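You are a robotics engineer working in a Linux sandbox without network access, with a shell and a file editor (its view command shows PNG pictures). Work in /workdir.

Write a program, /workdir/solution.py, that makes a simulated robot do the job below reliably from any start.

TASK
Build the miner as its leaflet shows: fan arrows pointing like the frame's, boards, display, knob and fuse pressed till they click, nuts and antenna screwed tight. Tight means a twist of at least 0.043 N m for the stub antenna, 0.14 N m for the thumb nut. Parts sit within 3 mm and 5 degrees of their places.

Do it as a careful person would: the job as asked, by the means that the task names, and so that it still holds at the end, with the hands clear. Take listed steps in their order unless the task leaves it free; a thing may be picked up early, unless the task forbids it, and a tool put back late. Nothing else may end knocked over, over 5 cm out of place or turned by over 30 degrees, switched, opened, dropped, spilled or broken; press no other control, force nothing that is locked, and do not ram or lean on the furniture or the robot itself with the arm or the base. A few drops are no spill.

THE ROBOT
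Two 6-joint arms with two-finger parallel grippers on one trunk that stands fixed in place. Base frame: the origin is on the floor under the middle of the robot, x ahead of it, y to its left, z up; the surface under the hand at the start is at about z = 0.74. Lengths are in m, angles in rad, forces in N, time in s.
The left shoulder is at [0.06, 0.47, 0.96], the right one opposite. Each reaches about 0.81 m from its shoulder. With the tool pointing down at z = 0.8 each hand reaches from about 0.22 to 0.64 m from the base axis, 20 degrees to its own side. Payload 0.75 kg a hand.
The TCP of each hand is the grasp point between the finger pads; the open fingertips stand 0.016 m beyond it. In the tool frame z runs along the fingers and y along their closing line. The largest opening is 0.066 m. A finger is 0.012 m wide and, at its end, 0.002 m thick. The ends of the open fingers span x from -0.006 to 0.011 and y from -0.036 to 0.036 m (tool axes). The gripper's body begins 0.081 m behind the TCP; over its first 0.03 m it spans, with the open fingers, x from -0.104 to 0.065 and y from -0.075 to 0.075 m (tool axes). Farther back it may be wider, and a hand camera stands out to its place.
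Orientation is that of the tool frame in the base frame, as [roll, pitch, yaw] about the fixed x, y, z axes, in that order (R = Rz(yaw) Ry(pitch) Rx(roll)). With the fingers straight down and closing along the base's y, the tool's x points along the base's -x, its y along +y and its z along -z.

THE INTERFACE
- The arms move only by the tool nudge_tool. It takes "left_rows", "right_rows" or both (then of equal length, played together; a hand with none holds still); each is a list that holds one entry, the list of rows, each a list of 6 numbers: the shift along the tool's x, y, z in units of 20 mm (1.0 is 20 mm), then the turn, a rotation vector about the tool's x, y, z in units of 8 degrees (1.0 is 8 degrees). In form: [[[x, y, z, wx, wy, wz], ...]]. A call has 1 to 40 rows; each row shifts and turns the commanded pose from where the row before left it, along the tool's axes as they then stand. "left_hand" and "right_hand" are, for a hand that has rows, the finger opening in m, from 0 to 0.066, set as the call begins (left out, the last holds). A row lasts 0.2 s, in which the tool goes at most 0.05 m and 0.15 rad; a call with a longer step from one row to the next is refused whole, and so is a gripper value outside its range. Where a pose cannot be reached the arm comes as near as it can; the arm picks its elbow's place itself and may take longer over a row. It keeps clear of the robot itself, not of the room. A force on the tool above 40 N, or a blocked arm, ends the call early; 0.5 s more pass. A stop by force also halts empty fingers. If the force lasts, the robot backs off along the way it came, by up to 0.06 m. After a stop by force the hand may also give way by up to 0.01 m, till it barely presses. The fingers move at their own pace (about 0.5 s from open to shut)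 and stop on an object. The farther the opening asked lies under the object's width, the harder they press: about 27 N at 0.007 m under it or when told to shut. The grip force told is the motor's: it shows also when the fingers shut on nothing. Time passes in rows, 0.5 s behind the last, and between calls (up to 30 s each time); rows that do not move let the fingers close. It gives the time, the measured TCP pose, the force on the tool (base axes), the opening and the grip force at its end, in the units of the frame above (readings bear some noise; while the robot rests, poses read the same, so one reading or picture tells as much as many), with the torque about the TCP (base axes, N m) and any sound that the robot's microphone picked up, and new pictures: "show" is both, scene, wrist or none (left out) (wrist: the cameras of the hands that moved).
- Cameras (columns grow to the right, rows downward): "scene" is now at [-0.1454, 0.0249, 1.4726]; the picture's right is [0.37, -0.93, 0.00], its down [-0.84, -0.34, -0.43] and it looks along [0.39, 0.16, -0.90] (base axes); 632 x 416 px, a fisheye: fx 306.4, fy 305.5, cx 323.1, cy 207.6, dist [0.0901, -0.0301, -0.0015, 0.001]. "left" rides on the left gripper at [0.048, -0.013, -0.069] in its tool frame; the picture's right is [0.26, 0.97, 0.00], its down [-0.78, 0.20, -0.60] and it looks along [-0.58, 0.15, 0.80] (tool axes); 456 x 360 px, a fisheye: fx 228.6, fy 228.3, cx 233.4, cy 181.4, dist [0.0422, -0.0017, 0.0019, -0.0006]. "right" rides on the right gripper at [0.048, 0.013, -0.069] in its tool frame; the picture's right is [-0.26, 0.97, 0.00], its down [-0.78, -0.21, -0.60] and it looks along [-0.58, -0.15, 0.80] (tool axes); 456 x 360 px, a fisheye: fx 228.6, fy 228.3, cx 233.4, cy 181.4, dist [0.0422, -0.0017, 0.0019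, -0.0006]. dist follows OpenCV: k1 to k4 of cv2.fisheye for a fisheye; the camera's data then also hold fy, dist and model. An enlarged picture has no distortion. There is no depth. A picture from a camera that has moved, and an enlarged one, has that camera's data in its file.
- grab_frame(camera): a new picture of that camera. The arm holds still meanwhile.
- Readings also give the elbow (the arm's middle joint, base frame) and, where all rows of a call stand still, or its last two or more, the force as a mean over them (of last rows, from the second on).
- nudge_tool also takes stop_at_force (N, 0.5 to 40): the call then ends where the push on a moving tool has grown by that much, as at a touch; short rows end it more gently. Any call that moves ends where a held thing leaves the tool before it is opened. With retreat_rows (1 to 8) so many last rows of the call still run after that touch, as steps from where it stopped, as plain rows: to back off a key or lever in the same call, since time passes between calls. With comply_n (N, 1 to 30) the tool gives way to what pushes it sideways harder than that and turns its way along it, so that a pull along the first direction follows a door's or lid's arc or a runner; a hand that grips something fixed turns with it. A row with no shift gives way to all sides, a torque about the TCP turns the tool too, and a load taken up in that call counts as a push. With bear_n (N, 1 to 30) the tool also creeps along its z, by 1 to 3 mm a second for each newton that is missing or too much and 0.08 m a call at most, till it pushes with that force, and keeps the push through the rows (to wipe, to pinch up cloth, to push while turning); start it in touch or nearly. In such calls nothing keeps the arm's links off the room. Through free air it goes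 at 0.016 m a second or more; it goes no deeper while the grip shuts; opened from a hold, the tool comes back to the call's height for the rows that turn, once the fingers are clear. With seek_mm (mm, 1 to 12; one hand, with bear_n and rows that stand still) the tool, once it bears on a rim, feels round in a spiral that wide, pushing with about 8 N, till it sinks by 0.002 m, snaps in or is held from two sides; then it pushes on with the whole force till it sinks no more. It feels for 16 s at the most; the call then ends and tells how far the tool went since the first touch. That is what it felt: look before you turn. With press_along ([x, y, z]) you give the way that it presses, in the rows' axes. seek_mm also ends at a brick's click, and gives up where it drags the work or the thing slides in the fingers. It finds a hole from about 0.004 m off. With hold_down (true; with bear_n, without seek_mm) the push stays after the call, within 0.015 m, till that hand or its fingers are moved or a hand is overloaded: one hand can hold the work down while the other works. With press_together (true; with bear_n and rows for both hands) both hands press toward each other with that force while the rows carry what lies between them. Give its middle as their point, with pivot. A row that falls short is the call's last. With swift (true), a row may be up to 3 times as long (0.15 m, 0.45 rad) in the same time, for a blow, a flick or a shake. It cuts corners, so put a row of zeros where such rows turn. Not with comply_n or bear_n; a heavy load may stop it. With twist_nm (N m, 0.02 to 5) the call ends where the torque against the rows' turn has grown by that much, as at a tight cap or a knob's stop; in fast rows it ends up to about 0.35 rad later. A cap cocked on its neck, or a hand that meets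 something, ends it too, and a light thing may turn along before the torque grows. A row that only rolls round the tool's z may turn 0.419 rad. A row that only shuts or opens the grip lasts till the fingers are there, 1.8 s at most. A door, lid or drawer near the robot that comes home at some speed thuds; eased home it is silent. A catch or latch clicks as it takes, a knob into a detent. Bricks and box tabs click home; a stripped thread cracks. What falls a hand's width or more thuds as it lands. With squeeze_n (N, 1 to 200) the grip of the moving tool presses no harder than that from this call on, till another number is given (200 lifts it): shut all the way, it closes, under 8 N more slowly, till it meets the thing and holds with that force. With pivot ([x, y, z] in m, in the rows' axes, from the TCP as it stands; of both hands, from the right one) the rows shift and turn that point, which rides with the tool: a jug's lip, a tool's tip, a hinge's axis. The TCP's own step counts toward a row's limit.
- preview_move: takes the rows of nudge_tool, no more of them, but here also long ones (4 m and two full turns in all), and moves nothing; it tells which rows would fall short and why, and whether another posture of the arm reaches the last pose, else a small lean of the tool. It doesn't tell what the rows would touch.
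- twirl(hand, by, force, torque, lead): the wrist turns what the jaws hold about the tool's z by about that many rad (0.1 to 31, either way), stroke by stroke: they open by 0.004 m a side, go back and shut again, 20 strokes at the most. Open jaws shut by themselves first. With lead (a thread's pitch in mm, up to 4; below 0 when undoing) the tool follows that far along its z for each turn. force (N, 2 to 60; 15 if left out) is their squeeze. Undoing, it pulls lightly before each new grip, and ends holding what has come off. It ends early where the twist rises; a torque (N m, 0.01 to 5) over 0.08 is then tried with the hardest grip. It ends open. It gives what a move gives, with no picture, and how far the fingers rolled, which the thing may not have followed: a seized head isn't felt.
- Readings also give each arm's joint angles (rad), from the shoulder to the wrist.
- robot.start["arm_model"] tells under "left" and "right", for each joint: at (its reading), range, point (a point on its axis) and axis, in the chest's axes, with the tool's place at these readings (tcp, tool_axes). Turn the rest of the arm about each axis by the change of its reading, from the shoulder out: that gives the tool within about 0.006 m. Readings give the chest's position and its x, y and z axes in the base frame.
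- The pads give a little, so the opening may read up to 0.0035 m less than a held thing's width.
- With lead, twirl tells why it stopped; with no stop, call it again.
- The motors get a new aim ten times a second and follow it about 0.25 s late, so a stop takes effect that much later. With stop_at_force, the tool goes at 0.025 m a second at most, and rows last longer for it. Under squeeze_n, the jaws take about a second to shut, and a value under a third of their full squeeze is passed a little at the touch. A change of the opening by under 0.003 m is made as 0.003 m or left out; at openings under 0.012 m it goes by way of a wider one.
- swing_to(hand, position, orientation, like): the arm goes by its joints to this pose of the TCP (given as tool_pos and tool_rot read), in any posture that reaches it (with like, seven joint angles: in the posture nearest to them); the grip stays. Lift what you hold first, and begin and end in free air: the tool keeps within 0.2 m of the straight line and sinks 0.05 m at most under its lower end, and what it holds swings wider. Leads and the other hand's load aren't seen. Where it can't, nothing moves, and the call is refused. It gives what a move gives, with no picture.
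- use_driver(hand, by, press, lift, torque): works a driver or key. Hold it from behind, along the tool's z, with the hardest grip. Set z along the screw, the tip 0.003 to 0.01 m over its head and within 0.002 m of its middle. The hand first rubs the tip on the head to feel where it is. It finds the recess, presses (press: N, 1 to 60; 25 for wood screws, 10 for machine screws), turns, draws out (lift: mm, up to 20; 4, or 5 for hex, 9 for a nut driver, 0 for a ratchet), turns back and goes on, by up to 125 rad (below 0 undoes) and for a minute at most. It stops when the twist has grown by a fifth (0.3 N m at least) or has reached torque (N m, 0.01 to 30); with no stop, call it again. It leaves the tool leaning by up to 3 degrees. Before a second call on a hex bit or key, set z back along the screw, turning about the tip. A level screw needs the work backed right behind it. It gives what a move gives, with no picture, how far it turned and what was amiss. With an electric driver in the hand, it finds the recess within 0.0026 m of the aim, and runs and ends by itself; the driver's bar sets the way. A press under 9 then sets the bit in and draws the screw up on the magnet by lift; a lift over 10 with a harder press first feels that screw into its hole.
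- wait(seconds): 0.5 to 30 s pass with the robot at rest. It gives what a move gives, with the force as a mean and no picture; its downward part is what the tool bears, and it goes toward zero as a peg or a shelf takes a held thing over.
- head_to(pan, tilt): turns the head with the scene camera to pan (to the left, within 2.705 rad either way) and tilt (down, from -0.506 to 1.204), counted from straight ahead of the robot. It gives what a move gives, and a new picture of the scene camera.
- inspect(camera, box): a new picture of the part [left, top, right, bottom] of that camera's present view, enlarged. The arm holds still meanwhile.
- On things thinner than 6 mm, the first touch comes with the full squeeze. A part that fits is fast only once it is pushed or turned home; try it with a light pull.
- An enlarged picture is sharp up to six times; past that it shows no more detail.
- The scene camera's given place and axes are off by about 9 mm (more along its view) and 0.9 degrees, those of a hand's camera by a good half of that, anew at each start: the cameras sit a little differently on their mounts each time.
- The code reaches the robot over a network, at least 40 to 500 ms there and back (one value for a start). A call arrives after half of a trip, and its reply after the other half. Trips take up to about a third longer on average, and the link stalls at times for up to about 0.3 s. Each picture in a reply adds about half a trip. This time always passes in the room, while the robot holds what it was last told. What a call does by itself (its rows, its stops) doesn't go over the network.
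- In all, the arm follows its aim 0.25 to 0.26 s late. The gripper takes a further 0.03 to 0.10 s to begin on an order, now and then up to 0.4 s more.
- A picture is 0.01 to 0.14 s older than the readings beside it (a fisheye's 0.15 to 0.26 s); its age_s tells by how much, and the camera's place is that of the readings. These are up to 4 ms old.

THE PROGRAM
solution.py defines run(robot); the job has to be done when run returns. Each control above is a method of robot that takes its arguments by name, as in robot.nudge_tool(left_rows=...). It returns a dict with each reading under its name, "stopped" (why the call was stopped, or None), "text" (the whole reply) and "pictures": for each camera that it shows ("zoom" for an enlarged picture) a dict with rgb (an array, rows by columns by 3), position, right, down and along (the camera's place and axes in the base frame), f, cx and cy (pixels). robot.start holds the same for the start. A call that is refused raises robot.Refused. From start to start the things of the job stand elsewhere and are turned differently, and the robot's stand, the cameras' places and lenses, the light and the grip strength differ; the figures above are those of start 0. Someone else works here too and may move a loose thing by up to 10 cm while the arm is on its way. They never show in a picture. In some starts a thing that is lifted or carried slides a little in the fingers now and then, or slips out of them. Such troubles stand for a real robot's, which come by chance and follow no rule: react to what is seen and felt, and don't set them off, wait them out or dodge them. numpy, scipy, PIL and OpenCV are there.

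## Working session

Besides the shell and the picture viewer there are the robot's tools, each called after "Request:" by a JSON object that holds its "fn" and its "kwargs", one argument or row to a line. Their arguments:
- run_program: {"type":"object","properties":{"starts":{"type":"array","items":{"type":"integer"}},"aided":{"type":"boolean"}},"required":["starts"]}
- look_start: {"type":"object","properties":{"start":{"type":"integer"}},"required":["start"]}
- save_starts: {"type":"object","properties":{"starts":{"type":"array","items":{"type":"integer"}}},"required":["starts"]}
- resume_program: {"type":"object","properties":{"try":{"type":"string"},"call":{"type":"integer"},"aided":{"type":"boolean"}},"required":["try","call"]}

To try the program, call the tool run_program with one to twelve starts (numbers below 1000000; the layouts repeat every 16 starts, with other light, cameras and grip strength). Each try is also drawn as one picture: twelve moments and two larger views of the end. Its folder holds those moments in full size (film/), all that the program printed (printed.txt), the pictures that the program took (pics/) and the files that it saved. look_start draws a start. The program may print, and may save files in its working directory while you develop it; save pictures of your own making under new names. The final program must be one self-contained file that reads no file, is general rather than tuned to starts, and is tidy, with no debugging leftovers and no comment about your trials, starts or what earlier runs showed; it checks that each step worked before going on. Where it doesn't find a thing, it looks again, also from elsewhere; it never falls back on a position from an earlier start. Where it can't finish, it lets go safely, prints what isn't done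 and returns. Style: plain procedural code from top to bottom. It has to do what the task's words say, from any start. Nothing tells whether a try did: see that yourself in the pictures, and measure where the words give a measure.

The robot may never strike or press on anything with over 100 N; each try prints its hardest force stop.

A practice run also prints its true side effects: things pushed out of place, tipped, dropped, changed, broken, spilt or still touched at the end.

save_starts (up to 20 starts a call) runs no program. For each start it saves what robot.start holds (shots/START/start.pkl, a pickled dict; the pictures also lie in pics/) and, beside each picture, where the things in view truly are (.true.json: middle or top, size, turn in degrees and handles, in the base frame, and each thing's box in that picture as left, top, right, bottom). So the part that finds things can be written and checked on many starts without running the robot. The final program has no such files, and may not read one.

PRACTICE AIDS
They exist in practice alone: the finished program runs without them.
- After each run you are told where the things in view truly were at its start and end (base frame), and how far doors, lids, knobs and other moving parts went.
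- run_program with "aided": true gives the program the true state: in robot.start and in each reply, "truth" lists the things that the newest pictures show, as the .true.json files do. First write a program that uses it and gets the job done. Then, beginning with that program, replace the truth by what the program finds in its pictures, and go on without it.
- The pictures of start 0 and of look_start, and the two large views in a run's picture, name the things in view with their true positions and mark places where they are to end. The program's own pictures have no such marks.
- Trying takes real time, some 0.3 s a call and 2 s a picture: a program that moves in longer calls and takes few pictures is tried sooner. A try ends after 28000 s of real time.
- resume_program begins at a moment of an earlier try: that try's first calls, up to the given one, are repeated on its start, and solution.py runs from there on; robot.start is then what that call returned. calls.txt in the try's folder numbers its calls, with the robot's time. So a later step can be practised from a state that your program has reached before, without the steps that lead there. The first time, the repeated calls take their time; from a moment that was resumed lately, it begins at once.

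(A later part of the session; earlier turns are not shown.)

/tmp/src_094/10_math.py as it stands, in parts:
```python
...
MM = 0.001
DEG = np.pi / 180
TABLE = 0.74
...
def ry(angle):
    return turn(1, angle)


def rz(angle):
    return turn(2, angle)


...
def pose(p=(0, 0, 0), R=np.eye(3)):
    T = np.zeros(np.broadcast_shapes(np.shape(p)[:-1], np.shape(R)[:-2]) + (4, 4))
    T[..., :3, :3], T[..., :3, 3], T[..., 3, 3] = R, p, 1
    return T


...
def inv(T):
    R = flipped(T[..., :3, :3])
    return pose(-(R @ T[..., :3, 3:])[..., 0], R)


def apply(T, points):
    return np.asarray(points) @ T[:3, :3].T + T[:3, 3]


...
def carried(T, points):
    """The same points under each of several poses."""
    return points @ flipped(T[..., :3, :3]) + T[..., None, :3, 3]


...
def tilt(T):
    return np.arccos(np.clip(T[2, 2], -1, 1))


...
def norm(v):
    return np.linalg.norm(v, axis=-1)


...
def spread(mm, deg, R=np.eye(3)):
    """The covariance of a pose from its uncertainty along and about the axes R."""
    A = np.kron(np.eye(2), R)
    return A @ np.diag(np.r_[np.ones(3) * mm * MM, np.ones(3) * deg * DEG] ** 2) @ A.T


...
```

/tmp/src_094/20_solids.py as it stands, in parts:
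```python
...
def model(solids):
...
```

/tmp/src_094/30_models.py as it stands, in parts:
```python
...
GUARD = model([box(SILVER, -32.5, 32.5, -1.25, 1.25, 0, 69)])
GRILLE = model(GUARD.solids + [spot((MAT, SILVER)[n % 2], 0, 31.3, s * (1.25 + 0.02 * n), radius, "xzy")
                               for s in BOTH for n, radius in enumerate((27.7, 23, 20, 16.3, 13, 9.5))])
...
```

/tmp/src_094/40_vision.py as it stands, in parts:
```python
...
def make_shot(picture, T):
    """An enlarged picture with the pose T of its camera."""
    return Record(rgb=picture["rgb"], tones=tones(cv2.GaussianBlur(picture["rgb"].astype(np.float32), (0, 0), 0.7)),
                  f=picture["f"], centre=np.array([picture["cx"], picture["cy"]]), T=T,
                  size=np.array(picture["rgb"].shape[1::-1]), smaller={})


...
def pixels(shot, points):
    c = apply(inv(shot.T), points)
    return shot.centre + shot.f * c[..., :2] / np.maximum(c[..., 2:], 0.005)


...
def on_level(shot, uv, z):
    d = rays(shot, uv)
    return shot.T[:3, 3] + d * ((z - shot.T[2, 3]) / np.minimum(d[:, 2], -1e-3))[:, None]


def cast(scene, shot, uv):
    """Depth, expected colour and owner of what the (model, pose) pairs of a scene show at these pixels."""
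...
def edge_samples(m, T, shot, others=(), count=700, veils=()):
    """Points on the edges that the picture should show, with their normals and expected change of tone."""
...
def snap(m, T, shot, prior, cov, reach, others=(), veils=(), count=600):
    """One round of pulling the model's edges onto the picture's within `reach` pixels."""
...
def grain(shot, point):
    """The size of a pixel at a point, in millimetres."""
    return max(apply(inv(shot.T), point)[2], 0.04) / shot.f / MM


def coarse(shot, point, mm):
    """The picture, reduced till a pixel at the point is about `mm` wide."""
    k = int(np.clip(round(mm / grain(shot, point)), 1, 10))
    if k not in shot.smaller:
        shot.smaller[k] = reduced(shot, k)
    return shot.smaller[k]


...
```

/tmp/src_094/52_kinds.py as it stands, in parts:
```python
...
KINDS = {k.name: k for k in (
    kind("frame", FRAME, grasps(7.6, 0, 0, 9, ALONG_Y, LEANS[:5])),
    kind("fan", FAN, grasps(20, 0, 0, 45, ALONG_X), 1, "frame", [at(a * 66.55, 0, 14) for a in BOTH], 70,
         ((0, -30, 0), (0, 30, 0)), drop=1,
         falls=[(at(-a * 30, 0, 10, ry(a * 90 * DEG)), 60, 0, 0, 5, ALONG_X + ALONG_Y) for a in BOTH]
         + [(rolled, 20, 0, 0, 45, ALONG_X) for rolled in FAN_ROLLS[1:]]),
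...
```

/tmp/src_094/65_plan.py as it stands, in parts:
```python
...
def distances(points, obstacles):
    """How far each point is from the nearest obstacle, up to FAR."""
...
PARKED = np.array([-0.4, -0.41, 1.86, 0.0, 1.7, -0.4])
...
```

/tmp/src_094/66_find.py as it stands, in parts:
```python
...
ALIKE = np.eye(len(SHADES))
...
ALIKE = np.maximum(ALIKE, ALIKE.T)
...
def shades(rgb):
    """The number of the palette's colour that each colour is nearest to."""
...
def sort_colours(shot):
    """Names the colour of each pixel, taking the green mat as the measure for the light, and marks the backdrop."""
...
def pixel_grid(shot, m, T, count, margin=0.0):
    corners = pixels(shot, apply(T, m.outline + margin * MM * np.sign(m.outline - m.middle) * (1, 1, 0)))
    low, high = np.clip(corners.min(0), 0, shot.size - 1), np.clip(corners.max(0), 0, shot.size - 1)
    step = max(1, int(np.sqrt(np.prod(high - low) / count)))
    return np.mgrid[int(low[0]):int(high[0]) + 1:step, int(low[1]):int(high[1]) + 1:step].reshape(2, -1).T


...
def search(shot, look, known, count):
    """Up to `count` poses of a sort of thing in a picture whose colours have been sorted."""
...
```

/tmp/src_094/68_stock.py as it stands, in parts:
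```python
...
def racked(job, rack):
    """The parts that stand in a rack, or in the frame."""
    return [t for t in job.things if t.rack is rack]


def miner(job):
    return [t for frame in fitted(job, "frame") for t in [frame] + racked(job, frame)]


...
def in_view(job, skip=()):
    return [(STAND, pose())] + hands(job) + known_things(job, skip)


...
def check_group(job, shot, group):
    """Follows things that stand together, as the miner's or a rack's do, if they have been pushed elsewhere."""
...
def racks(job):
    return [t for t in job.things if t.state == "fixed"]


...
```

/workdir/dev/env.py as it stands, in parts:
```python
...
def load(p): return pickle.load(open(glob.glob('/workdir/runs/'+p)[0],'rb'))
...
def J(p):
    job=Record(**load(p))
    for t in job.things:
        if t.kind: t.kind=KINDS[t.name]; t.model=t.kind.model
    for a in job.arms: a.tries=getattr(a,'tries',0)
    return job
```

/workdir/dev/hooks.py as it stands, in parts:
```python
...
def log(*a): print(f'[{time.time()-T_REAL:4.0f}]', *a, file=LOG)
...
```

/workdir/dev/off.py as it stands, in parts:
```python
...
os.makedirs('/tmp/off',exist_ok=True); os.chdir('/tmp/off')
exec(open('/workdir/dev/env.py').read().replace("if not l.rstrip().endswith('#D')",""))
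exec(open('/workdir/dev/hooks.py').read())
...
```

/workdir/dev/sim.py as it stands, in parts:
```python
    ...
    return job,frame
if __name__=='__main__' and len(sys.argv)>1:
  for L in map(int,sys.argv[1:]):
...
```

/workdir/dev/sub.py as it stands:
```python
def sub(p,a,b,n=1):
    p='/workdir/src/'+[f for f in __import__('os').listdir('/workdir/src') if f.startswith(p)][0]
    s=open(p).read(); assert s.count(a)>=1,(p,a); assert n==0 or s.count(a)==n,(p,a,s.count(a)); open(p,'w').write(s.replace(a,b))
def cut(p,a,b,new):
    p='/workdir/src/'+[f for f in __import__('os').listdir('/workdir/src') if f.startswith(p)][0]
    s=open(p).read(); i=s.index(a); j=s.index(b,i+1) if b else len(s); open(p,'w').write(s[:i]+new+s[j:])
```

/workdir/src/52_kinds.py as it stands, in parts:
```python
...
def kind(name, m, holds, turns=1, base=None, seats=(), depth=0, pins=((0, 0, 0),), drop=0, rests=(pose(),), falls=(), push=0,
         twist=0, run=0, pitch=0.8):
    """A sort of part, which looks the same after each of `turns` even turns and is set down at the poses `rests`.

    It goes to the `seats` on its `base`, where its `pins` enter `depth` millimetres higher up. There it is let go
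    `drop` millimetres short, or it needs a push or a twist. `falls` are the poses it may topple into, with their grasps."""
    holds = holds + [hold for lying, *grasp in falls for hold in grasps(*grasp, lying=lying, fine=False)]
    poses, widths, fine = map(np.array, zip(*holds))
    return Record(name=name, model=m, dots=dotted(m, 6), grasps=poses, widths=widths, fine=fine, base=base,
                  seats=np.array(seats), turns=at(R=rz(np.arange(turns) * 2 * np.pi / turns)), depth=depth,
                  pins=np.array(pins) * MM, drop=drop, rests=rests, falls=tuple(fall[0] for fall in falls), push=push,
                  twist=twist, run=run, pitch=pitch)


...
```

```bash
cd /workdir && sed -n 393,438p runs/094_start149/log.txt | cut -c1-200; ls runs/094_start149/o*survey* | tail -8; cat dev/sh.py
```

```text
[ 691] PLAN fit_part bus bar right {'grasp': np.int64(0)} cost 0.3 [ 0.48 -0.09] []
[ 696]     locate 0 [-0.81 -0.42  0.3   0.16 -0.01 -0.03] r:0.80/600/w1.0
[ 696]     locate 0 [-0.    0.01  0.03  0.1  -0.01 -0.  ] r:0.80/600/w1.0
[ 697]     arrive 0 1.8 2.3
[ 698]     arrive 1 -1.7 1.0
[ 698]     arrive 2 0.5 0.5
[ 698]     descend 0 -0.3 1.1 0
[ 699]   gripped bus bar 11.0 of 12 31.9 [-1.03 -0.17  0.29 -0.22 -0.18 -0.17]
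[ 701]   HAND at [('left', array([0.27, 0.55, 1.1 ]), 66.1, None, None), ('right', array([ 0.47, -0.09,  0.79]), 11.0, 'bus bar', array([ 0.47, -0.09,  0.74]))]
[ 701]   call 507 nudge_tool stopped in row 5 (right hand): the held thing left the tool; the commanded pose is now the measured one 
[ 701] TROUBLE the bus bar has slipped from the right hand
[ 701] checkpoint 0507_trouble call 507
[ 710]   group board rack [-3.25  0.53  0.06  0.04  0.02  1.29] 0.721230597203472
[ 710]   group panel rack [-0.02 -0.03  0.34 -0.04 -0.29  0.  ] 0.6583624331303042
[ 710]   group frame [ 0.55  0.38 -0.21  0.08  0.12  0.01] 0.7313539238908457
[ 711]    niche bus bar [-2.05  1.11 -1.44  1.7  -0.86 -0.1 ] 0.39 222
[ 712]    seen bus bar [464.72 -78.15 747.37] -3 88 [0.85 0.74 0.98 1.   0.81]
[ 712]   survey lacking [] scenery 3 strange 0 blind 91
[ 722] PLAN hand_over bus bar right {'grasp': np.int64(46), 'next_grasp': np.int64(4), 'room': np.float64(0.007494716847402007)} cost 12.4 [ 0.46 -0.08] [array([ 0.36, -0.12,  0.92])]
[ 728]     locate 0 [ 1.04 -6.14 -3.58  4.83 -0.99  0.02] r:0.59/485/w1.0
[ 728]     locate 0 [ 0.   -0.02 -0.08  0.05 -0.11 -0.01] r:0.59/484/w1.0
[ 729]     arrive 0 1.6 1.9
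[ 729]     arrive 1 -0.2 0.5
[ 730]     descend 0 0.6 3.1 5
[ 730]     descend 1 0.7 1.1 6
[ 731]   gripped bus bar 11.0 of 8 32.1 [-0.64 -0.74 -0.72  0.12 -0.01 -0.09]
[ 732] TROUBLE the fingers missed the bus bar
[ 732] checkpoint 0533_trouble call 533
[ 741]   group board rack [-3.24  0.53  0.05  0.04  0.    1.28] 0.7208988347546822
[ 741]   group panel rack [-0.03 -0.08  0.33 -0.03 -0.3   0.03] 0.6491932181822139
[ 741]   group frame [ 0.57  0.42 -0.19  0.12  0.08  0.03] 0.7308182414073913
[ 742]   survey lacking [] scenery 3 strange 0 blind 91
[ 748] PLAN hand_over bus bar right {'grasp': np.int64(62), 'next_grasp': np.int64(4), 'room': np.float64(0.009207485407375952)} cost 14.8 [ 0.47 -0.08] [array([ 0.46, -0.  ,  0.92])]
[ 753]     locate 0 [ 1.22  0.83  2.2  -0.91  2.06  2.  ] r:0.39/451/w1.0
[ 753]     locate 0 [-0.26  0.06  0.23 -0.12  0.18 -0.01] r:0.40/451/w1.0
[ 754]     arrive 0 1.1 1.5
[ 755]     arrive 1 -0.1 0.4
[ 755]     descend 0 -1.7 1.6 1
[ 756]     descend 1 -0.6 0.7 0
[ 756]   gripped bus bar 10.8 of 8 32.1 [ 0.81 -0.16  0.14  0.14  0.08 -0.19]
[ 757] TROUBLE the fingers missed the bus bar
[ 757] checkpoint 0556_trouble call 556
[ 766]   group board rack [-3.23  0.53  0.03  0.02  0.    1.27] 0.7208876141842826
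[ 766]   group panel rack [-0.01 -0.    0.28 -0.01 -0.28  0.03] 0.6506405369447381
[ 766]   group frame [ 0.57  0.38 -0.18  0.09  0.08 -0.  ] 0.7279507768596215
[ 767]   survey lacking [] scenery 3 strange 0 blind 91
runs/094_start149/o086_survey.jpg
runs/094_start149/o093_survey.jpg
runs/094_start149/o099_survey.jpg
runs/094_start149/o102_survey.jpg
runs/094_start149/o105_survey.jpg
runs/094_start149/o108_survey.jpg
runs/094_start149/o111_survey.jpg
runs/094_start149/o114_survey.jpg
"""sh.py RUN patterns cols height: montage of a run's overlays (kept under 1600 px wide)"""
import sys,glob,cv2,numpy as np
run=sorted(glob.glob(f'/workdir/runs/{sys.argv[1]}*'))[-1] if not sys.argv[1].startswith('/') else sys.argv[1]
fs=[f for p in sys.argv[2].split(',') for f in sorted(glob.glob(f'{run}/{p}*.jpg')+glob.glob(f'{run}/{p}*.png'))]
h=int(sys.argv[3]); rows=[[]]
for f in fs:
    im=cv2.imread(f); im=cv2.resize(im,(int(im.shape[1]*h/im.shape[0]),h),interpolation=cv2.INTER_AREA); cv2.putText(im,f.split('/')[-1][:-4],(3,14),0,0.45,(0,255,255),1)
    if sum(i.shape[1] for i in rows[-1])+im.shape[1]>1600 and rows[-1]: rows.append([])
    rows[-1].append(im)
rows=[np.hstack(r) for r in rows]; w=max(r.shape[1] for r in rows)
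cv2.imwrite('/workdir/dev/m.jpg',np.vstack([np.pad(r,((0,0),(0,w-r.shape[1]),(0,0))) for r in rows]))
```

```bash
cd /workdir && ls runs/094_start149/ | grep -E "^o(09[3-9]|10[0-2])" ; python3 - <<'E'
import cv2,pickle,numpy as np,glob
exec(open('dev/env.py').read())
d='runs/094_start149'
ims=[]
for p in (99,102):
    im=cv2.imread(f'{d}/p{p:03d}.jpg'); c=pickle.load(open(f'{d}/p{p:03d}.pkl','rb'))
    sh=make_shot(dict(rgb=im[...,::-1],f=c['f'],cx=c['cx'],cy=c['cy']),c['T'])
    u,v=pixels(sh,np.array([0.465,-0.078,0.747])).astype(int)
    ims.append(cv2.resize(im[v-80:v+80,u-80:u+80],(400,400),interpolation=cv2.INTER_CUBIC))
for f in sorted(glob.glob(d+'/o10[0-3]_c*'))[1:3]:
    ims.append(cv2.resize(cv2.imread(f),(400,400)))
cv2.imwrite('dev/m.jpg',np.hstack(ims))
E
```

```text
o093_survey.jpg
o094_c471.jpg
o095_c471.jpg
o096_c489.jpg
o097_c496.jpg
o098_c496.jpg
o099_survey.jpg
o100_c522.jpg
o101_c522.jpg
o102_survey.jpg
```

View /workdir/dev/m.jpg

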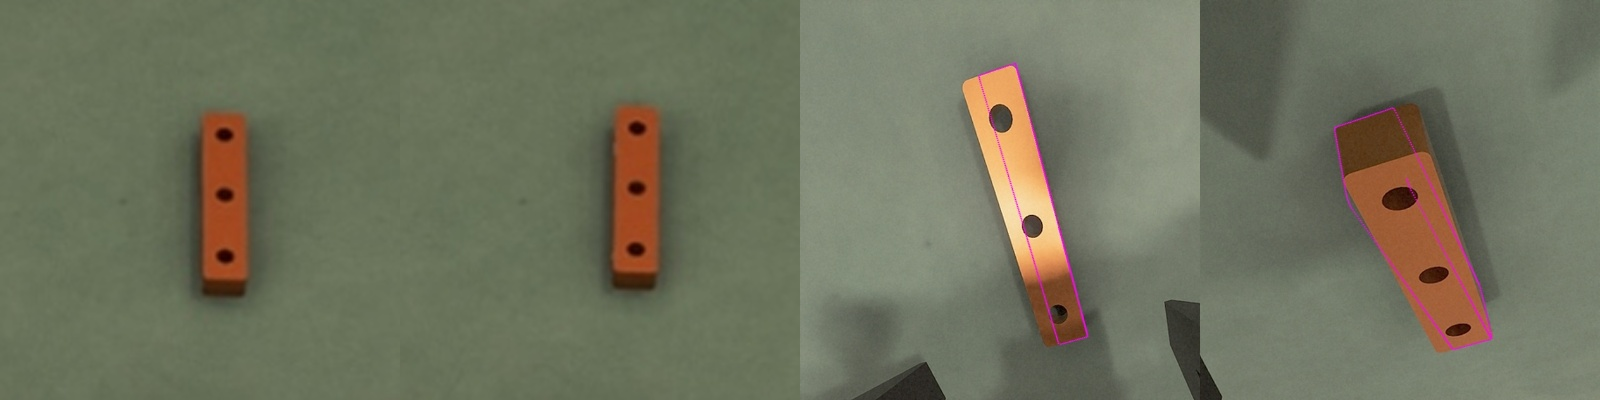

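```bash
cd /workdir && sed -n 1,12p src/30_models.py && sed -n 40,67p src/30_models.py && sed -n 96,119p src/30_models.py && sed -n 136,143p src/30_models.py && grep -n "^def shoot" -A22 src/60_sight.py && grep -n "FINGERTIPS =" -B1 -A1 src/*.py && grep -n "^def " src/10_math.py | cut -d: -f2 | tr '\n' ';'
```

```text
# ---------------------------------------------------------------- the things' shapes and colours

MAT, WHITE, CREAM, SILVER, STEEL = (105, 125, 100), (235, 228, 215), (235, 220, 185), (215, 205, 195), (170, 162, 152)
GREY, BLACK, FINGER, DARK = (85, 80, 78), (48, 45, 46), (22, 20, 18), (14, 12, 12)
GOLD, YELLOW, ORANGE, COPPER, RED = (215, 160, 50), (225, 175, 15), (195, 95, 35), (205, 105, 45), (160, 40, 35)
GREEN, TEAL, GLASS, BLUE, NAVY = (45, 115, 60), (45, 150, 130), (110, 175, 155), (25, 65, 150), (42, 48, 60)
SEA, BRASS, PLATE = (10, 45, 85), (175, 145, 65), (140, 128, 122)
BOTH = (1, -1)


def finger_solids(opening):
    solids = []
    for a in BOTH:
        solids.append(box(BLACK, a * 53.1, a * 85, -30.5, 30.5, 6.2, 14))
        solids += arrow(YELLOW, a * 69, 0, 14, 16.3, 1.65, 8.25, 4.2)
        for y in (-22, 0, 22):
            solids.append(box(BLACK, a * 52.1, a * 56, y - 4, y + 4, 6.2, 53.9, 1.1))
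            solids += [box(BLACK, a * 47.6, a * 53.1, y + b * 1.15, y + b * 4.35, 6.2, 53.9, 1.1) for b in BOTH]
        for b in BOTH:
            for x0, x1, y0, y1 in ((82.25, 85, 27.1, 45), (78.1, 83.3, 33, 45), (77, 79.15, 27.1, 45), (60.4, 78.1, 30.5, 45),
                                   (55, 61.5, 30.5, 37.6), (53.1, 56.1, 27.1, 37.6), (53.1, 61.5, 41.4, 45)):
                solids.append(box(BLACK, a * x0, a * x1, b * y0, b * y1, 6.2, 84, 0.85))
            solids += arrow(YELLOW, a * 69, 57.9, b * 45, 22.4, 2.3, 11.3, 5.8, "xzy")
        solids.append(lathe(SILVER, a * 70, a * 38, [(84, 2.5), (90.8, 2.5), (92.45, 1.55)]))
    return model(solids)


FRAME = frame_model()


def fan_model():
    solids = [prism(WHITE, [(u, v + 30) for u, v in rounded(30, 30, 3)], -10, 10, "yzx")] + arrow(GREY, 0, 0, 60, 16, 1.6, 8, 4)
    for s in BOTH:
        solids.append(lathe(GREY, 0, 30, [(s * 10 - 0.03, 28), (s * 10 + 0.03, 28)], "yzx", 36))
        solids.append(spot(WHITE if s > 0 else TEAL, 0, 30, s * 10.05, 13.8, "yzx"))
        solids += [spot(GREY, a * 25, 30 + b * 25, s * 10, 1.8, "yzx") for a in BOTH for b in BOTH]
    return model(solids)


FAN = fan_model()

def deck_model():
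    solids = [prism(SILVER, rounded(85, 45, 3), 0, 2), box(BLACK, -33.8, 33.8, 26.2, 33.8, 20, 27.9, 0.75),
              lathe(GOLD, -64, 24, [(2, 4.9), (5, 4.9)]), lathe(GOLD, -64, 24, [(5, 2.9), (9.3, 2.9), (10.3, 1.9)])]
    for a in BOTH:
        solids += [spot(DARK, a * 70, a * 38, 2, 2.8), box(BLACK, a * 25, a * 32, 26.2, 33.8, 2, 20)]
    for x, y in BOARD_HOLES:
        solids += [lathe(GOLD, x - 6, y - 16, [(2, 3), (8, 3)]), lathe(GOLD, x - 6, y - 16, [(8, 1.4), (11.3, 1.4), (12.5, 0.4)])]
    return model(solids + fuse_socket(BLACK, 59, -22, 2, 12))


DECK = deck_model()
NUT = model([lathe(GOLD, 0, 0, [(0, 5), (4, 5)]), lathe(GOLD, 0, 0, [(4, 9.9), (13, 9.9)], n=24), spot(DARK, 0, 0, 13, 2.75)])
CONTROL = model([prism(RED, rounded(32, 20, 2), 0, 1.6), box(STEEL, 14, 26, -4, 8, 1.6, 7),
                 lathe(STEEL, 20, 2, [(7, 2.9), (15.7, 2.9), (17.1, 1.85)])]
                + [spot(GREY, x, y, 1.6, 1.7) for x, y in BOARD_HOLES]
                + display_socket(BLACK, WHITE, -10, 6, 1.6, 8.6, ((-14, -13), (14, -13))))
DISPLAY = model([box(GOLD, -6.1, 6.1, 5.4, 6.6, 0, 6), box(SEA, -18, 18, -10, 10, 6, 7.2),
                 box(BLUE, -17, 17, -9, 9, 7.2, 12), box(DARK, -15, 15, -7.7, 3.1, 11.97, 12.03)])
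KNOB = model([lathe(BLACK, 0, 0, [(0, 7.9), (13.3, 7.9)], n=24), lathe(SILVER, 0, 0, [(13.3, 6.5), (13.6, 6.5)], n=24)])
ANTENNA = model([lathe(BRASS, 0, 0, [(0, 6.4), (8, 6.4)], n=16),
                 lathe(BLACK, 0, 0, [(8, 6.3), (26, 6.3), (53.7, 4.3), (56, 2.9)], n=16)])
FUSE = model([box(YELLOW, -9.55, 9.55, -2.5, 2.5, 6.4, 18.7)] + [box(SILVER, a * 2.15, a * 7.5, -0.4, 0.4, 0, 6.4) for a in BOTH])


def cradle_model(length, width):
    walls = [box(ORANGE, a * (length - 6), a * length, -width, width, 0, 12) for a in BOTH]
    return model(walls + [box(ORANGE, 6 - length, length - 6, -width, width, 0, 2)])


DECK_CRADLE, CONTROL_CRADLE = cradle_model(60, 28), cradle_model(22, 11)

23:def shoot(job, eye, points, margin=10):
24-    """An enlarged picture of these points with `margin` millimetres round them, or None if they are out of view."""
25-    T = eye_pose(eye)
26-    uv = wide_pixels(eye, T, np.atleast_2d(points))
27-    half = np.ptp(uv, axis=0).max() / 2 + margin * MM * eye.f / norm(points - T[:3, 3]).mean()
28-    half = np.clip(half, eye.size[0] / 12, 0.4 * eye.size[1])
29-    centre = (uv.min(0) + uv.max(0)) / 2
30-    if (centre < 0).any() or (centre > eye.size).any():
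31-        return None
32-    centre = np.clip(centre, half, eye.size - half)
33-    area = np.round(np.r_[centre - half, centre + half]).astype(int).tolist()
34-    picture = call(job, "inspect", camera=eye.name, box=area)["pictures"]["zoom"]
35-    q = None if eye.arm is None else eye.arm.q.copy()
36-    mount = eye.mount if eye.arm is None else inv(tool_at(eye.arm.side, q)) @ camera_pose(picture)
37-    shot = make_shot(picture, eye_pose(eye, q, mount))
38-    shot.eye, shot.q, shot.mount = eye, q, mount
39-    return shot
40-
41-
42-def panorama(job):
43-    """The head's view of the whole table, put together from enlarged pictures."""
44-    cell = np.array([(x, y, 0) for x in (-0.15, 0.15) for y in (-0.17, 0.17)])
45-    tiles = [shoot(job, job.head, cell + (x, y, TABLE), 20) for y in (0.5, 0.17, -0.17, -0.5) for x in (0.68, 0.37)]
src/50_kin.py-13-MOST_BIAS = np.r_[4 * MM, 4 * MM, 9 * MM, [1.5 * DEG] * 3]
src/50_kin.py:14:FINGERTIPS = at(4, 0, 14.8)
src/50_kin.py-15-
def turn(axis, angle);def rx(angle);def ry(angle);def rz(angle);def exp_rot(v);def log_rot(R);def flipped(R);def pose(p=(0, 0, 0), R=np.eye(3));def at(x=0, y=0, z=0, R=np.eye(3));def inv(T);def apply(T, points);def moved(T, step);def shifted(T, shift);def raised(T, mm);def gap(A, B);def carried(T, points);def heading(T);def tilt(T);def wrap(a);def norm(v);def unit(v);def spread(mm, deg, R=np.eye(3));def lever(arm);
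```

```bash
cd /workdir && cat > /tmp/cases.py <<'E'
import glob,re,os,pickle
cases=[]
for d in sorted(glob.glob('/workdir/runs/09[3-9]_*')+glob.glob('/workdir/runs/1[0-9][0-9]_*')):
    L=open(d+'/log.txt').read().split('\n')
    surveys=sorted(glob.glob(d+'/p[0-9]*.jpg')); n=-1; want=None
    for i,l in enumerate(L):
        if 'has slipped' in l or 'not seen in the hand' in l:
            cp=re.search(r'checkpoint (\S+)',L[i+1]).group(1); name=re.search(r'TROUBLE the (.*?) (has|is not)',l).group(1)
            place=[x for x in L[max(i-6,0):i] if 'INJECT' in x or 'HAND at' in x]
            want=(name,cp,place[-1][7:120] if place else '')
        if 'survey lacking' in l:
            n+=1
            if want: cases.append((d.split('/')[-1],surveys[n].split('/')[-1][:-4],*want)); want=None
pickle.dump(cases,open('/tmp/cases.pkl','wb'))
for i,c in enumerate(cases): print(i,*c)
E
python3 /tmp/cases.py | cut -c1-150; grep -n "lose(" src/*.py; sed -n 1,45p src/55_motion.py
```

```text
0 093_start128 p031 knob 0098_trouble INJECT knob [0.456, 0.106, 0.84] in frame []
1 093_start128 p067 hash board 0302_trouble INJECT hash board [0.305, 0.216, 0.825] in frame [array([174., -27.,  85.])]
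2 093_start128 p189 deck 1122_trouble INJECT deck [0.417, -0.024, 0.878] in frame [array([ -79., -147.,  138.])]
3 093_start128 p223 thumb nut 1376_trouble INJECT thumb nut [0.374, 0.003, 0.81] in frame [array([ -49., -107.,   70.])]
4 093_start128 p242 control board 1524_trouble INJECT control board [0.357, -0.136, 0.792] in frame [array([-179.,  -90.,   52.])]
5 093_start129 p042 fan 0128_trouble INJECT fan [0.275, 0.189, 0.78] in frame [array([173., 177.,  40.])]
6 093_start129 p072 hash board 0329_trouble INJECT hash board [0.319, 0.047, 0.852] in frame [array([ 52.,  98., 112.])]
7 093_start130 p072 hash board 0334_trouble INJECT hash board [0.265, 0.149, 0.794] in frame [array([ -0., 132.,  54.])]
8 093_start130 p157 thumb nut 0795_trouble INJECT thumb nut [0.441, -0.059, 0.812] in frame [array([ 114., -115.,   72.])]
9 093_start130 p210 knob 1212_trouble INJECT knob [0.401, -0.413, 0.783] in frame [array([ -34., -443.,   43.])]
10 093_start130 p219 antenna 1269_trouble INJECT antenna [0.36, -0.382, 0.815] in frame [array([ -61., -400.,   75.])]
11 093_start132 p029 thumb nut 0090_trouble INJECT thumb nut [0.398, 0.359, 0.804] in frame []
12 093_start132 p100 side panel 0528_trouble INJECT side panel [0.485, 0.153, 0.815] in frame [array([  95., -205.,   75.])]
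13 093_start132 p114 deck 0576_trouble INJECT deck [0.424, 0.029, 0.767] in frame [array([ -29., -146.,   27.])]
14 093_start132 p128 control board 0620_trouble INJECT control board [0.452, -0.165, 0.768] in frame [array([-222., -175.,   28.])]
15 093_start132 p244 fuse 1314_trouble INJECT fuse [0.409, -0.358, 0.781] in frame [array([-411., -151.,   41.])]
16 093_start133 p073 hash board 0339_trouble INJECT hash board [0.348, 0.175, 0.815] in frame [array([192., -24.,  75.])]
17 093_start133 p185 bus bar 0738_trouble INJECT bus bar [0.717, -0.352, 0.879] in frame [array([-223., -515.,  139.])]
18 093_start133 p221 thumb nut 1016_trouble INJECT thumb nut [0.609, -0.401, 0.769] in frame [array([-298., -423.,   29.])]
19 093_start134 p087 bus bar 0423_trouble INJECT bus bar [0.439, -0.132, 0.842] in frame [array([-132., -177.,  102.])]
20 093_start134 p147 control board 0883_trouble INJECT control board [0.527, -0.262, 0.82] in frame [array([-241., -289.,   80.])]
21 093_start134 p177 fuse 1114_trouble INJECT fuse [0.46, -0.085, 0.772] in frame [array([ -67., -216.,   32.])]
22 093_start134 p180 fuse 1137_trouble   HAND at [('left', array([ 0.45, -0.09,  0.79]), 18.0, 'fuse', array([ 0.46, -0.1 ,  0.74]))]
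23 094_start144 p131 thumb nut 0771_trouble   HAND at [('left', array([0.4 , 0.03, 0.76]), 18.5, 'thumb nut', array([0.4 , 0.03, 0.74]))]
24 094_start149 p048 fan 0177_trouble   HAND at [('left', array([0.66, 0.2 , 0.83]), 18.7, 'fan', array([0.67, 0.21, 0.74]))]
25 094_start149 p099 bus bar 0507_trouble   HAND at [('left', array([0.27, 0.55, 1.1 ]), 66.1, None, None), ('right', array([ 0.47, -0.09,  0.79]), 11
src/55_motion.py:98:            lose(job, thing)
src/68_stock.py:47:def lose(job, thing):
src/75_handle.py:550:        lose(job, plan.thing)
# ---------------------------------------------------------------- talking to the robot

def read_pose(reply, name):
    return pose(reply[name + "_tool_pos"], Rotation.from_euler("xyz", reply[name + "_tool_rot"]).as_matrix())


def take_readings(job, reply):
    for arm in job.arms:
        told = np.delete(reply[arm.name + "_joint angles"], 2)
        solved = joints_for(arm.side, read_pose(reply, arm.name))
        arm.q = solved if np.abs(solved - told).max() < 1.0 * DEG else told
        arm.opening = reply[arm.name + "_opening"] / MM
        arm.squeeze = reply[arm.name + "_finger_force"]
        arm.force = np.array(reply[arm.name + "_contact_force"])
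        arm.twist = reply[arm.name + "_torque"][2]


def call(job, control, **arguments):
    reply = getattr(job.robot, control)(**arguments)
    called(job, control, arguments, reply)  #D
    if control != "inspect":
        take_readings(job, reply)
        job.clicks += "snap" in reply["text"] or "click" in reply["text"]
        for arm in job.arms:
            arm.sure = arm.sure and arm.name + " hand out of reach" not in reply["text"]
            if reply["stopped"]:
                lose_aim(arm)
    return reply


def tool(arm):
    return true_tool(arm, arm.q)


def other(job, arm):
    return job.arms[arm is job.arms[0]]


# ---------------------------------------------------------------- moving an arm

def on_grid(T):
    """A pose as the robot stores it, so that the commanded pose can be followed without drift."""
    angles = np.round(Rotation.from_matrix(T[:3, :3]).as_euler("xyz"), 3)
    return np.round(T[:3, 3], 4), angles
```

```bash
cd /workdir && cat > src/67_fallen.py <<'E'

# ---------------------------------------------------------------- finding a part that has fallen, however it lies

@lru_cache(None)
def orientations(turns):
    """The ways to lie, a sixteenth of a circle apart, of a thing that looks the same after each of so many even turns."""
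    step = np.pi / 8
    ups = [ry(slope) @ rz(a) for slope in np.arange(9) * step
           for a in np.linspace(0, 2 * np.pi / turns, max(1, 4 * round(4 * np.sin(slope)) // turns), endpoint=False)]
    return np.array([rz(yaw) @ up for up in ups for yaw in np.arange(16) * step])


def lattice(low, high, step):
    return np.mgrid[low[1]:high[1]:step, low[0]:high[0]:step][::-1].transpose(1, 2, 0)


def surprise(shot, uv, known, place=None):
    """How much better than the known things each shade (last axis) explains these pixels, unless they hide the `place`."""
    flat = uv.reshape(-1, 2)
    depth, colour, _ = cast(known, shot, flat)
    u, v = np.clip(flat, 0, shot.size - 1).astype(int).T
    seen = shot.shades[v, u]
    telling = (flat >= 0).all(1) & (flat < shot.size).all(1) & ~shot.backdrop[v, u]
    if place is not None:
        telling &= depth > apply(inv(shot.T), place)[2] - 15 * MM
    gain = (ALIKE[seen] - ALIKE[seen, shades(colour)][:, None]) * telling[:, None]
    return gain.reshape(*uv.shape[:-1], -1).astype(np.float32)


def explained(shot, k, T, known):
    """How much of a picture a part at the pose T explains, as a share of its size squared."""
    uv = pixel_grid(shot, k.looks, T, 2500).astype(float)
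    _, colour, owner = cast([(k.looks, T), *known], shot, uv)
    own = uv[owner == 0]
    if not len(own):
        return 0.0
    gain = surprise(shot, own, known)[np.arange(len(own)), shades(colour[owner == 0])].sum()
    return gain / len(uv) * np.prod(np.ptp(uv, axis=0)) * (grain(shot, T[:3, 3]) / k.size) ** 2


def odd_spots(shot, k, known, near):
    """The pixels about which most is unexplained that may be this part. Those count more that show the place `near`."""
    uv = lattice((0, 0), shot.size, min(k.size / 12, 3) / shot.grain)
    odd = surprise(shot, uv, known)[..., np.unique(shades(np.array([s.colour for s in k.looks.solids])))].max(-1)
    places = on_level(shot, uv.reshape(-1, 2), TABLE).reshape(*odd.shape, 3)
    odd = cv2.morphologyEx(np.maximum(odd, 0), cv2.MORPH_OPEN, np.ones((2, 2)))
    width = k.size / min(k.size / 12, 3)
    density = cv2.GaussianBlur(odd * ((places[..., 0] > 0.15) & (places[..., 0] < 0.8) & (np.abs(places[..., 1]) < 0.66)), (0, 0), width / 6)
    peaks = (density >= cv2.dilate(density, np.ones((int(width / 2) | 1,) * 2))) & (density > 0.06)
    worth = density[peaks] / (1 + (norm(places[peaks][:, :2] - near[:2]) / 0.15) ** 2)
    return uv[peaks][np.argsort(-worth)[:3]]


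def lying_at(shot, k, uv, R, known):
    """The pose, turned by R, in which a part seen at a pixel just touches the table or the known things."""
    lowest = ((k.dots - k.model.middle) @ R[2]).min()
    middles = on_level(shot, np.tile(uv, (26, 1)), TABLE - lowest + np.arange(0, 130, 5) * MM)
    T = pose(middles, R) @ pose(-k.model.middle)
    return T[np.argmax(distances(carried(T, k.dots[::2]), known).min(1) > -2.5 * MM)]


def rough_poses(shot, k, uv, known, count):
    """The poses about a pixel whose colours explain the picture best."""
    place = on_level(shot, uv, TABLE + k.size * MM / 5)[0]
    step = k.size / 36 / grain(shot, place)
    gain = surprise(shot, lattice(uv - 31.5 * step, uv + 32 * step, step), known, place)
    own, tries = lattice(uv - 19.5 * step, uv + 20 * step, step).reshape(-1, 2), []
    for R in orientations(len(k.turns)):
        _, colour, owner = cast([(k.looks, pose(place, R) @ pose(-k.model.middle))], shot, own)
        expected = np.where(owner == 0, shades(colour), -1).reshape(40, 40)
        score = sum(cv2.matchTemplate(gain[..., s], np.float32(expected == s), cv2.TM_CCORR) for s in np.unique(expected)[1:])
        tries.append((score.max(), uv + step * (np.array(np.unravel_index(score.argmax(), score.shape))[::-1] - 12), R))
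    return [(score, spot, R) for score, spot, R in sorted(tries, key=lambda t: -t[0])[:count]]


def pulled_in(shot, k, T, known, pixels_per_size):
    for count in pixels_per_size:
        found = snap(k.looks, T, coarse(shot, T[:3, 3], k.size / count), T, spread(k.size / 15, 8), 4, known, count=250)
        T = found.T
    found.mark = found.score * np.sqrt(max(explained(shot, k, T, known), 0))
    return found


def fallen_poses(shot, k, known, near):
    """The likeliest poses of a fallen part in a picture whose colours have been sorted, with their marks."""
    rough = sorted((t for uv in odd_spots(shot, k, known, near) for t in rough_poses(shot, k, uv, known, 60)), key=lambda t: -t[0])
    found = [pulled_in(shot, k, lying_at(shot, k, uv, R, known), known, (25, 25, 45)) for _, uv, R in rough[:70]]
    found = [pulled_in(shot, k, f.T, known, (45, 90, 90, 180)) for f in sorted(found, key=lambda f: -f.mark)[:16]]
    return sorted(found, key=lambda f: -f.mark)
E
python3 - <<'E'
exec(open('/workdir/dev/sub.py').read())
sub('52','''    return Record(name=name, model=m, dots''','''    return Record(name=name, model=m, looks=GRILLE if m is GUARD else m, size=norm(m.high - m.low) / MM, dots''')
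E
cat > dev/fall.py <<'E'
"""fall.py i j ...: offline search for the lost part in the saved panoramas"""
exec(open('/workdir/dev/env.py').read())
import re
cases=pickle.load(open('/tmp/cases.pkl','rb'))
def gam(im, g=0.65): return (255 * (im / 255.) ** g).astype(np.uint8)
def case(i):
    d,p,name,cp,txt=cases[i]; job=J(f'{d}/cp_{cp}.pkl')
    im=cv2.imread(f'/workdir/runs/{d}/{p}.jpg'); c=load(f'{d}/{p}.pkl')
    shot=sort_colours(make_shot(dict(rgb=im[...,::-1].copy(),f=c['f'],cx=c['cx'],cy=c['cy']),c['T']))
    for a in job.arms: a.q=PARKED.copy(); a.held=None
    near=np.array([float(x) for x in re.findall(r'-?\d+\.\d*',txt.replace("('left', array([0.27, 0.55, 1.1 ]), 66.1",''))[:3]]) if 'INJECT' in txt or 'left' in txt else None
    if i==25: near=np.array([0.47,-0.09,0.79])
    for group in filter(None,[[r]+racked(job,r) for r in racks(job)]+[miner(job)]): check_group(job,shot,group)
    return job,shot,KINDS[name],near
def tile(shot,k,T,known,txt,w=200):
    u,v=pixels(shot,apply(T,k.model.middle)); h=int(0.7*k.size/grain(shot,T[:3,3])); s=w/(2*h)
    M=np.array([[s,0,-(u-h)*s],[0,s,-(v-h)*s]]); im=cv2.warpAffine(gam(shot.rgb),M,(w,w),flags=cv2.INTER_CUBIC)
    for a,b in edge_samples(k.looks,T,shot,known,300).uv@M[:,:2].T+M[:,2]: cv2.circle(im,(int(a*16),int(b*16)),8,(255,0,255),-1,cv2.LINE_AA,4)
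    cv2.putText(im,txt,(2,12),0,0.4,(255,255,0),1); return im[...,::-1]
if __name__=='__main__':
  for i in map(int,sys.argv[1:]):
    job,shot,k,near=case(i); known=in_view(job); t=time.time()
    found=fallen_poses(shot,k,known,near); t=time.time()-t
    best=[]
    for f in found:
        if all(norm(apply(f.T,k.model.outline)-apply(b.T@k.turns[:,None][0,0],k.model.outline)).max()>4*MM for b in best): best.append(f)
    print(i,k.name,f'{t:.1f}s',[(round(f.mark,2),round(f.score,2),round(tilt(f.T)/DEG)) for f in best[:3]], (apply(best[0].T,k.model.middle)/MM).round() if best else None)
    ims=[tile(shot,k,f.T,known,f'{i} m{f.mark:.2f} e{f.score:.2f} t{tilt(f.T)/DEG:.0f}') for f in best[:2]]
    cv2.imwrite(f'/tmp/fall_{i:02d}.jpg',np.hstack((ims+[np.zeros((200,200,3),np.uint8)]*2)[:2]))
E
cat > dev/fall.sh <<'E'
#!/bin/bash
cd /workdir; rm -f /tmp/fall_*.jpg; export OMP_NUM_THREADS=1 OPENBLAS_NUM_THREADS=1
echo "$@" | tr ' ' '\n' | xargs -P2 -n1 python3 dev/fall.py 2>&1 | sed 's/np.float64//g' | sort -n
python3 - <<'P'
import cv2,glob,numpy as np
ims=[cv2.imread(f) for f in sorted(glob.glob('/tmp/fall_*.jpg'))]; ims+=[np.zeros_like(ims[0])]*(-len(ims)%4)
cv2.imwrite('/workdir/dev/m.jpg',np.vstack([np.hstack(ims[i:i+4]) for i in range(0,len(ims),4)]))
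P
E
chmod +x dev/fall.sh; time dev/fall.sh $(seq 0 25)
```

```text
    found=fallen_poses(shot,k,known,near); t=time.time()-t
    found=fallen_poses(shot,k,known,near); t=time.time()-t
    found=fallen_poses(shot,k,known,near); t=time.time()-t
    found=fallen_poses(shot,k,known,near); t=time.time()-t
    found=fallen_poses(shot,k,known,near); t=time.time()-t
    found=fallen_poses(shot,k,known,near); t=time.time()-t
    found=fallen_poses(shot,k,known,near); t=time.time()-t
    found=fallen_poses(shot,k,known,near); t=time.time()-t
    found=fallen_poses(shot,k,known,near); t=time.time()-t
    found=fallen_poses(shot,k,known,near); t=time.time()-t
    found=fallen_poses(shot,k,known,near); t=time.time()-t
    found=fallen_poses(shot,k,known,near); t=time.time()-t
    found=fallen_poses(shot,k,known,near); t=time.time()-t
    found=fallen_poses(shot,k,known,near); t=time.time()-t
    found=fallen_poses(shot,k,known,near); t=time.time()-t
    found=fallen_poses(shot,k,known,near); t=time.time()-t
    found=fallen_poses(shot,k,known,near); t=time.time()-t
    found=fallen_poses(shot,k,known,near); t=time.time()-t
    found=fallen_poses(shot,k,known,near); t=time.time()-t
    found=fallen_poses(shot,k,known,near); t=time.time()-t
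    found=fallen_poses(shot,k,known,near); t=time.time()-t
    found=fallen_poses(shot,k,known,near); t=time.time()-t
    found=fallen_poses(shot,k,known,near); t=time.time()-t
    found=fallen_poses(shot,k,known,near); t=time.time()-t
    found=fallen_poses(shot,k,known,near); t=time.time()-t
    found=fallen_poses(shot,k,known,near); t=time.time()-t
  File "/workdir/dev/fall.py", line 23, in <module>
  File "/workdir/dev/fall.py", line 23, in <module>
  File "/workdir/dev/fall.py", line 23, in <module>
  File "/workdir/dev/fall.py", line 23, in <module>
  File "/workdir/dev/fall.py", line 23, in <module>
  File "/workdir/dev/fall.py", line 23, in <module>
  File "/workdir/dev/fall.py", line 23, in <module>
  File "/workdir/dev/fall.py", line 23, in <module>
  File "/workdir/dev/fall.py", line 23, in <module>
  File "/workdir/dev/fall.py", line 23, in <module>
  File "/workdir/dev/fall.py", line 23, in <module>
  File "/workdir/dev/fall.py", line 23, in <module>
  File "/workdir/dev/fall.py", line 23, in <module>
  File "/workdir/dev/fall.py", line 23, in <module>
  File "/workdir/dev/fall.py", line 23, in <module>
  File "/workdir/dev/fall.py", line 23, in <module>
  File "/workdir/dev/fall.py", line 23, in <module>
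  File "/workdir/dev/fall.py", line 23, in <module>
  File "/workdir/dev/fall.py", line 23, in <module>
  File "/workdir/dev/fall.py", line 23, in <module>
  File "/workdir/dev/fall.py", line 23, in <module>
  File "/workdir/dev/fall.py", line 23, in <module>
  File "/workdir/dev/fall.py", line 23, in <module>
  File "/workdir/dev/fall.py", line 23, in <module>
  File "/workdir/dev/fall.py", line 23, in <module>
  File "/workdir/dev/fall.py", line 23, in <module>
  File "<string>", line 1551, in <genexpr>
  File "<string>", line 1551, in <genexpr>
  File "<string>", line 1551, in <genexpr>
  File "<string>", line 1551, in <genexpr>
  File "<string>", line 1551, in <genexpr>
  File "<string>", line 1551, in <genexpr>
  File "<string>", line 1551, in <genexpr>
  File "<string>", line 1551, in <genexpr>
  File "<string>", line 1551, in <genexpr>
  File "<string>", line 1551, in <genexpr>
  File "<string>", line 1551, in <genexpr>
  File "<string>", line 1551, in <genexpr>
  File "<string>", line 1551, in <genexpr>
  File "<string>", line 1551, in <genexpr>
  File "<string>", line 1551, in <genexpr>
  File "<string>", line 1551, in <genexpr>
  File "<string>", line 1551, in <genexpr>
  File "<string>", line 1551, in <genexpr>
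  File "<string>", line 1551, in <genexpr>
  File "<string>", line 1551, in <genexpr>
  File "<string>", line 1551, in <genexpr>
  File "<string>", line 1551, in <genexpr>
  File "<string>", line 1551, in <genexpr>
  File "<string>", line 1551, in <genexpr>
  File "<string>", line 1551, in <genexpr>
  File "<string>", line 1551, in <genexpr>
  File "<string>", line 1551, in rough_poses
  File "<string>", line 1551, in rough_poses
  File "<string>", line 1551, in rough_poses
  File "<string>", line 1551, in rough_poses
  File "<string>", line 1551, in rough_poses
  File "<string>", line 1551, in rough_poses
  File "<string>", line 1551, in rough_poses
  File "<string>", line 1551, in rough_poses
  File "<string>", line 1551, in rough_poses
  File "<string>", line 1551, in rough_poses
  File "<string>", line 1551, in rough_poses
  File "<string>", line 1551, in rough_poses
  File "<string>", line 1551, in rough_poses
  File "<string>", line 1551, in rough_poses
  File "<string>", line 1551, in rough_poses
  File "<string>", line 1551, in rough_poses
  File "<string>", line 1551, in rough_poses
  File "<string>", line 1551, in rough_poses
  File "<string>", line 1551, in rough_poses
  File "<string>", line 1551, in rough_poses
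  File "<string>", line 1551, in rough_poses
  File "<string>", line 1551, in rough_poses
  File "<string>", line 1551, in rough_poses
  File "<string>", line 1551, in rough_poses
  File "<string>", line 1551, in rough_poses
  File "<string>", line 1551, in rough_poses
  File "<string>", line 1566, in <genexpr>
  File "<string>", line 1566, in <genexpr>
  File "<string>", line 1566, in <genexpr>
  File "<string>", line 1566, in <genexpr>
  File "<string>", line 1566, in <genexpr>
  File "<string>", line 1566, in <genexpr>
  File "<string>", line 1566, in <genexpr>
  File "<string>", line 1566, in <genexpr>
  File "<string>", line 1566, in <genexpr>
  File "<string>", line 1566, in <genexpr>
  File "<string>", line 1566, in <genexpr>
  File "<string>", line 1566, in <genexpr>
  File "<string>", line 1566, in <genexpr>
  File "<string>", line 1566, in <genexpr>
  File "<string>", line 1566, in <genexpr>
  File "<string>", line 1566, in <genexpr>
  File "<string>", line 1566, in <genexpr>
  File "<string>", line 1566, in <genexpr>
  File "<string>", line 1566, in <genexpr>
  File "<string>", line 1566, in <genexpr>
  File "<string>", line 1566, in <genexpr>
  File "<string>", line 1566, in <genexpr>
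  File "<string>", line 1566, in <genexpr>
  File "<string>", line 1566, in <genexpr>
  File "<string>", line 1566, in <genexpr>
  File "<string>", line 1566, in <genexpr>
  File "<string>", line 1566, in fallen_poses
  File "<string>", line 1566, in fallen_poses
  File "<string>", line 1566, in fallen_poses
  File "<string>", line 1566, in fallen_poses
  File "<string>", line 1566, in fallen_poses
  File "<string>", line 1566, in fallen_poses
  File "<string>", line 1566, in fallen_poses
  File "<string>", line 1566, in fallen_poses
  File "<string>", line 1566, in fallen_poses
  File "<string>", line 1566, in fallen_poses
  File "<string>", line 1566, in fallen_poses
  File "<string>", line 1566, in fallen_poses
  File "<string>", line 1566, in fallen_poses
  File "<string>", line 1566, in fallen_poses
  File "<string>", line 1566, in fallen_poses
  File "<string>", line 1566, in fallen_poses
  File "<string>", line 1566, in fallen_poses
  File "<string>", line 1566, in fallen_poses
  File "<string>", line 1566, in fallen_poses
  File "<string>", line 1566, in fallen_poses
  File "<string>", line 1566, in fallen_poses
  File "<string>", line 1566, in fallen_poses
  File "<string>", line 1566, in fallen_poses
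  File "<string>", line 1566, in fallen_poses
  File "<string>", line 1566, in fallen_poses
  File "<string>", line 1566, in fallen_poses
IndexError: index 255 is out of bounds for axis 2 with size 11
IndexError: index 255 is out of bounds for axis 2 with size 11
IndexError: index 255 is out of bounds for axis 2 with size 11
IndexError: index 255 is out of bounds for axis 2 with size 11
IndexError: index 255 is out of bounds for axis 2 with size 11
IndexError: index 255 is out of bounds for axis 2 with size 11
IndexError: index 255 is out of bounds for axis 2 with size 11
IndexError: index 255 is out of bounds for axis 2 with size 11
IndexError: index 255 is out of bounds for axis 2 with size 11
IndexError: index 255 is out of bounds for axis 2 with size 11
IndexError: index 255 is out of bounds for axis 2 with size 11
IndexError: index 255 is out of bounds for axis 2 with size 11
IndexError: index 255 is out of bounds for axis 2 with size 11
IndexError: index 255 is out of bounds for axis 2 with size 11
IndexError: index 255 is out of bounds for axis 2 with size 11
IndexError: index 255 is out of bounds for axis 2 with size 11
IndexError: index 255 is out of bounds for axis 2 with size 11
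IndexError: index 255 is out of bounds for axis 2 with size 11
IndexError: index 255 is out of bounds for axis 2 with size 11
IndexError: index 255 is out of bounds for axis 2 with size 11
IndexError: index 255 is out of bounds for axis 2 with size 11
IndexError: index 255 is out of bounds for axis 2 with size 11
IndexError: index 255 is out of bounds for axis 2 with size 11
IndexError: index 255 is out of bounds for axis 2 with size 11
IndexError: index 255 is out of bounds for axis 2 with size 11
IndexError: index 255 is out of bounds for axis 2 with size 11
Traceback (most recent call last):
Traceback (most recent call last):
Traceback (most recent call last):
Traceback (most recent call last):
Traceback (most recent call last):
Traceback (most recent call last):
Traceback (most recent call last):
Traceback (most recent call last):
Traceback (most recent call last):
Traceback (most recent call last):
Traceback (most recent call last):
Traceback (most recent call last):
Traceback (most recent call last):
Traceback (most recent call last):
Traceback (most recent call last):
Traceback (most recent call last):
Traceback (most recent call last):
Traceback (most recent call last):
Traceback (most recent call last):
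Traceback (most recent call last):
Traceback (most recent call last):
Traceback (most recent call last):
Traceback (most recent call last):
Traceback (most recent call last):
Traceback (most recent call last):
Traceback (most recent call last):Traceback (most recent call last):
  File "<stdin>", line 2, in <module>
IndexError: list index out of range

real	0m42.783s
user	1m16.948s
sys	0m3.598s
```

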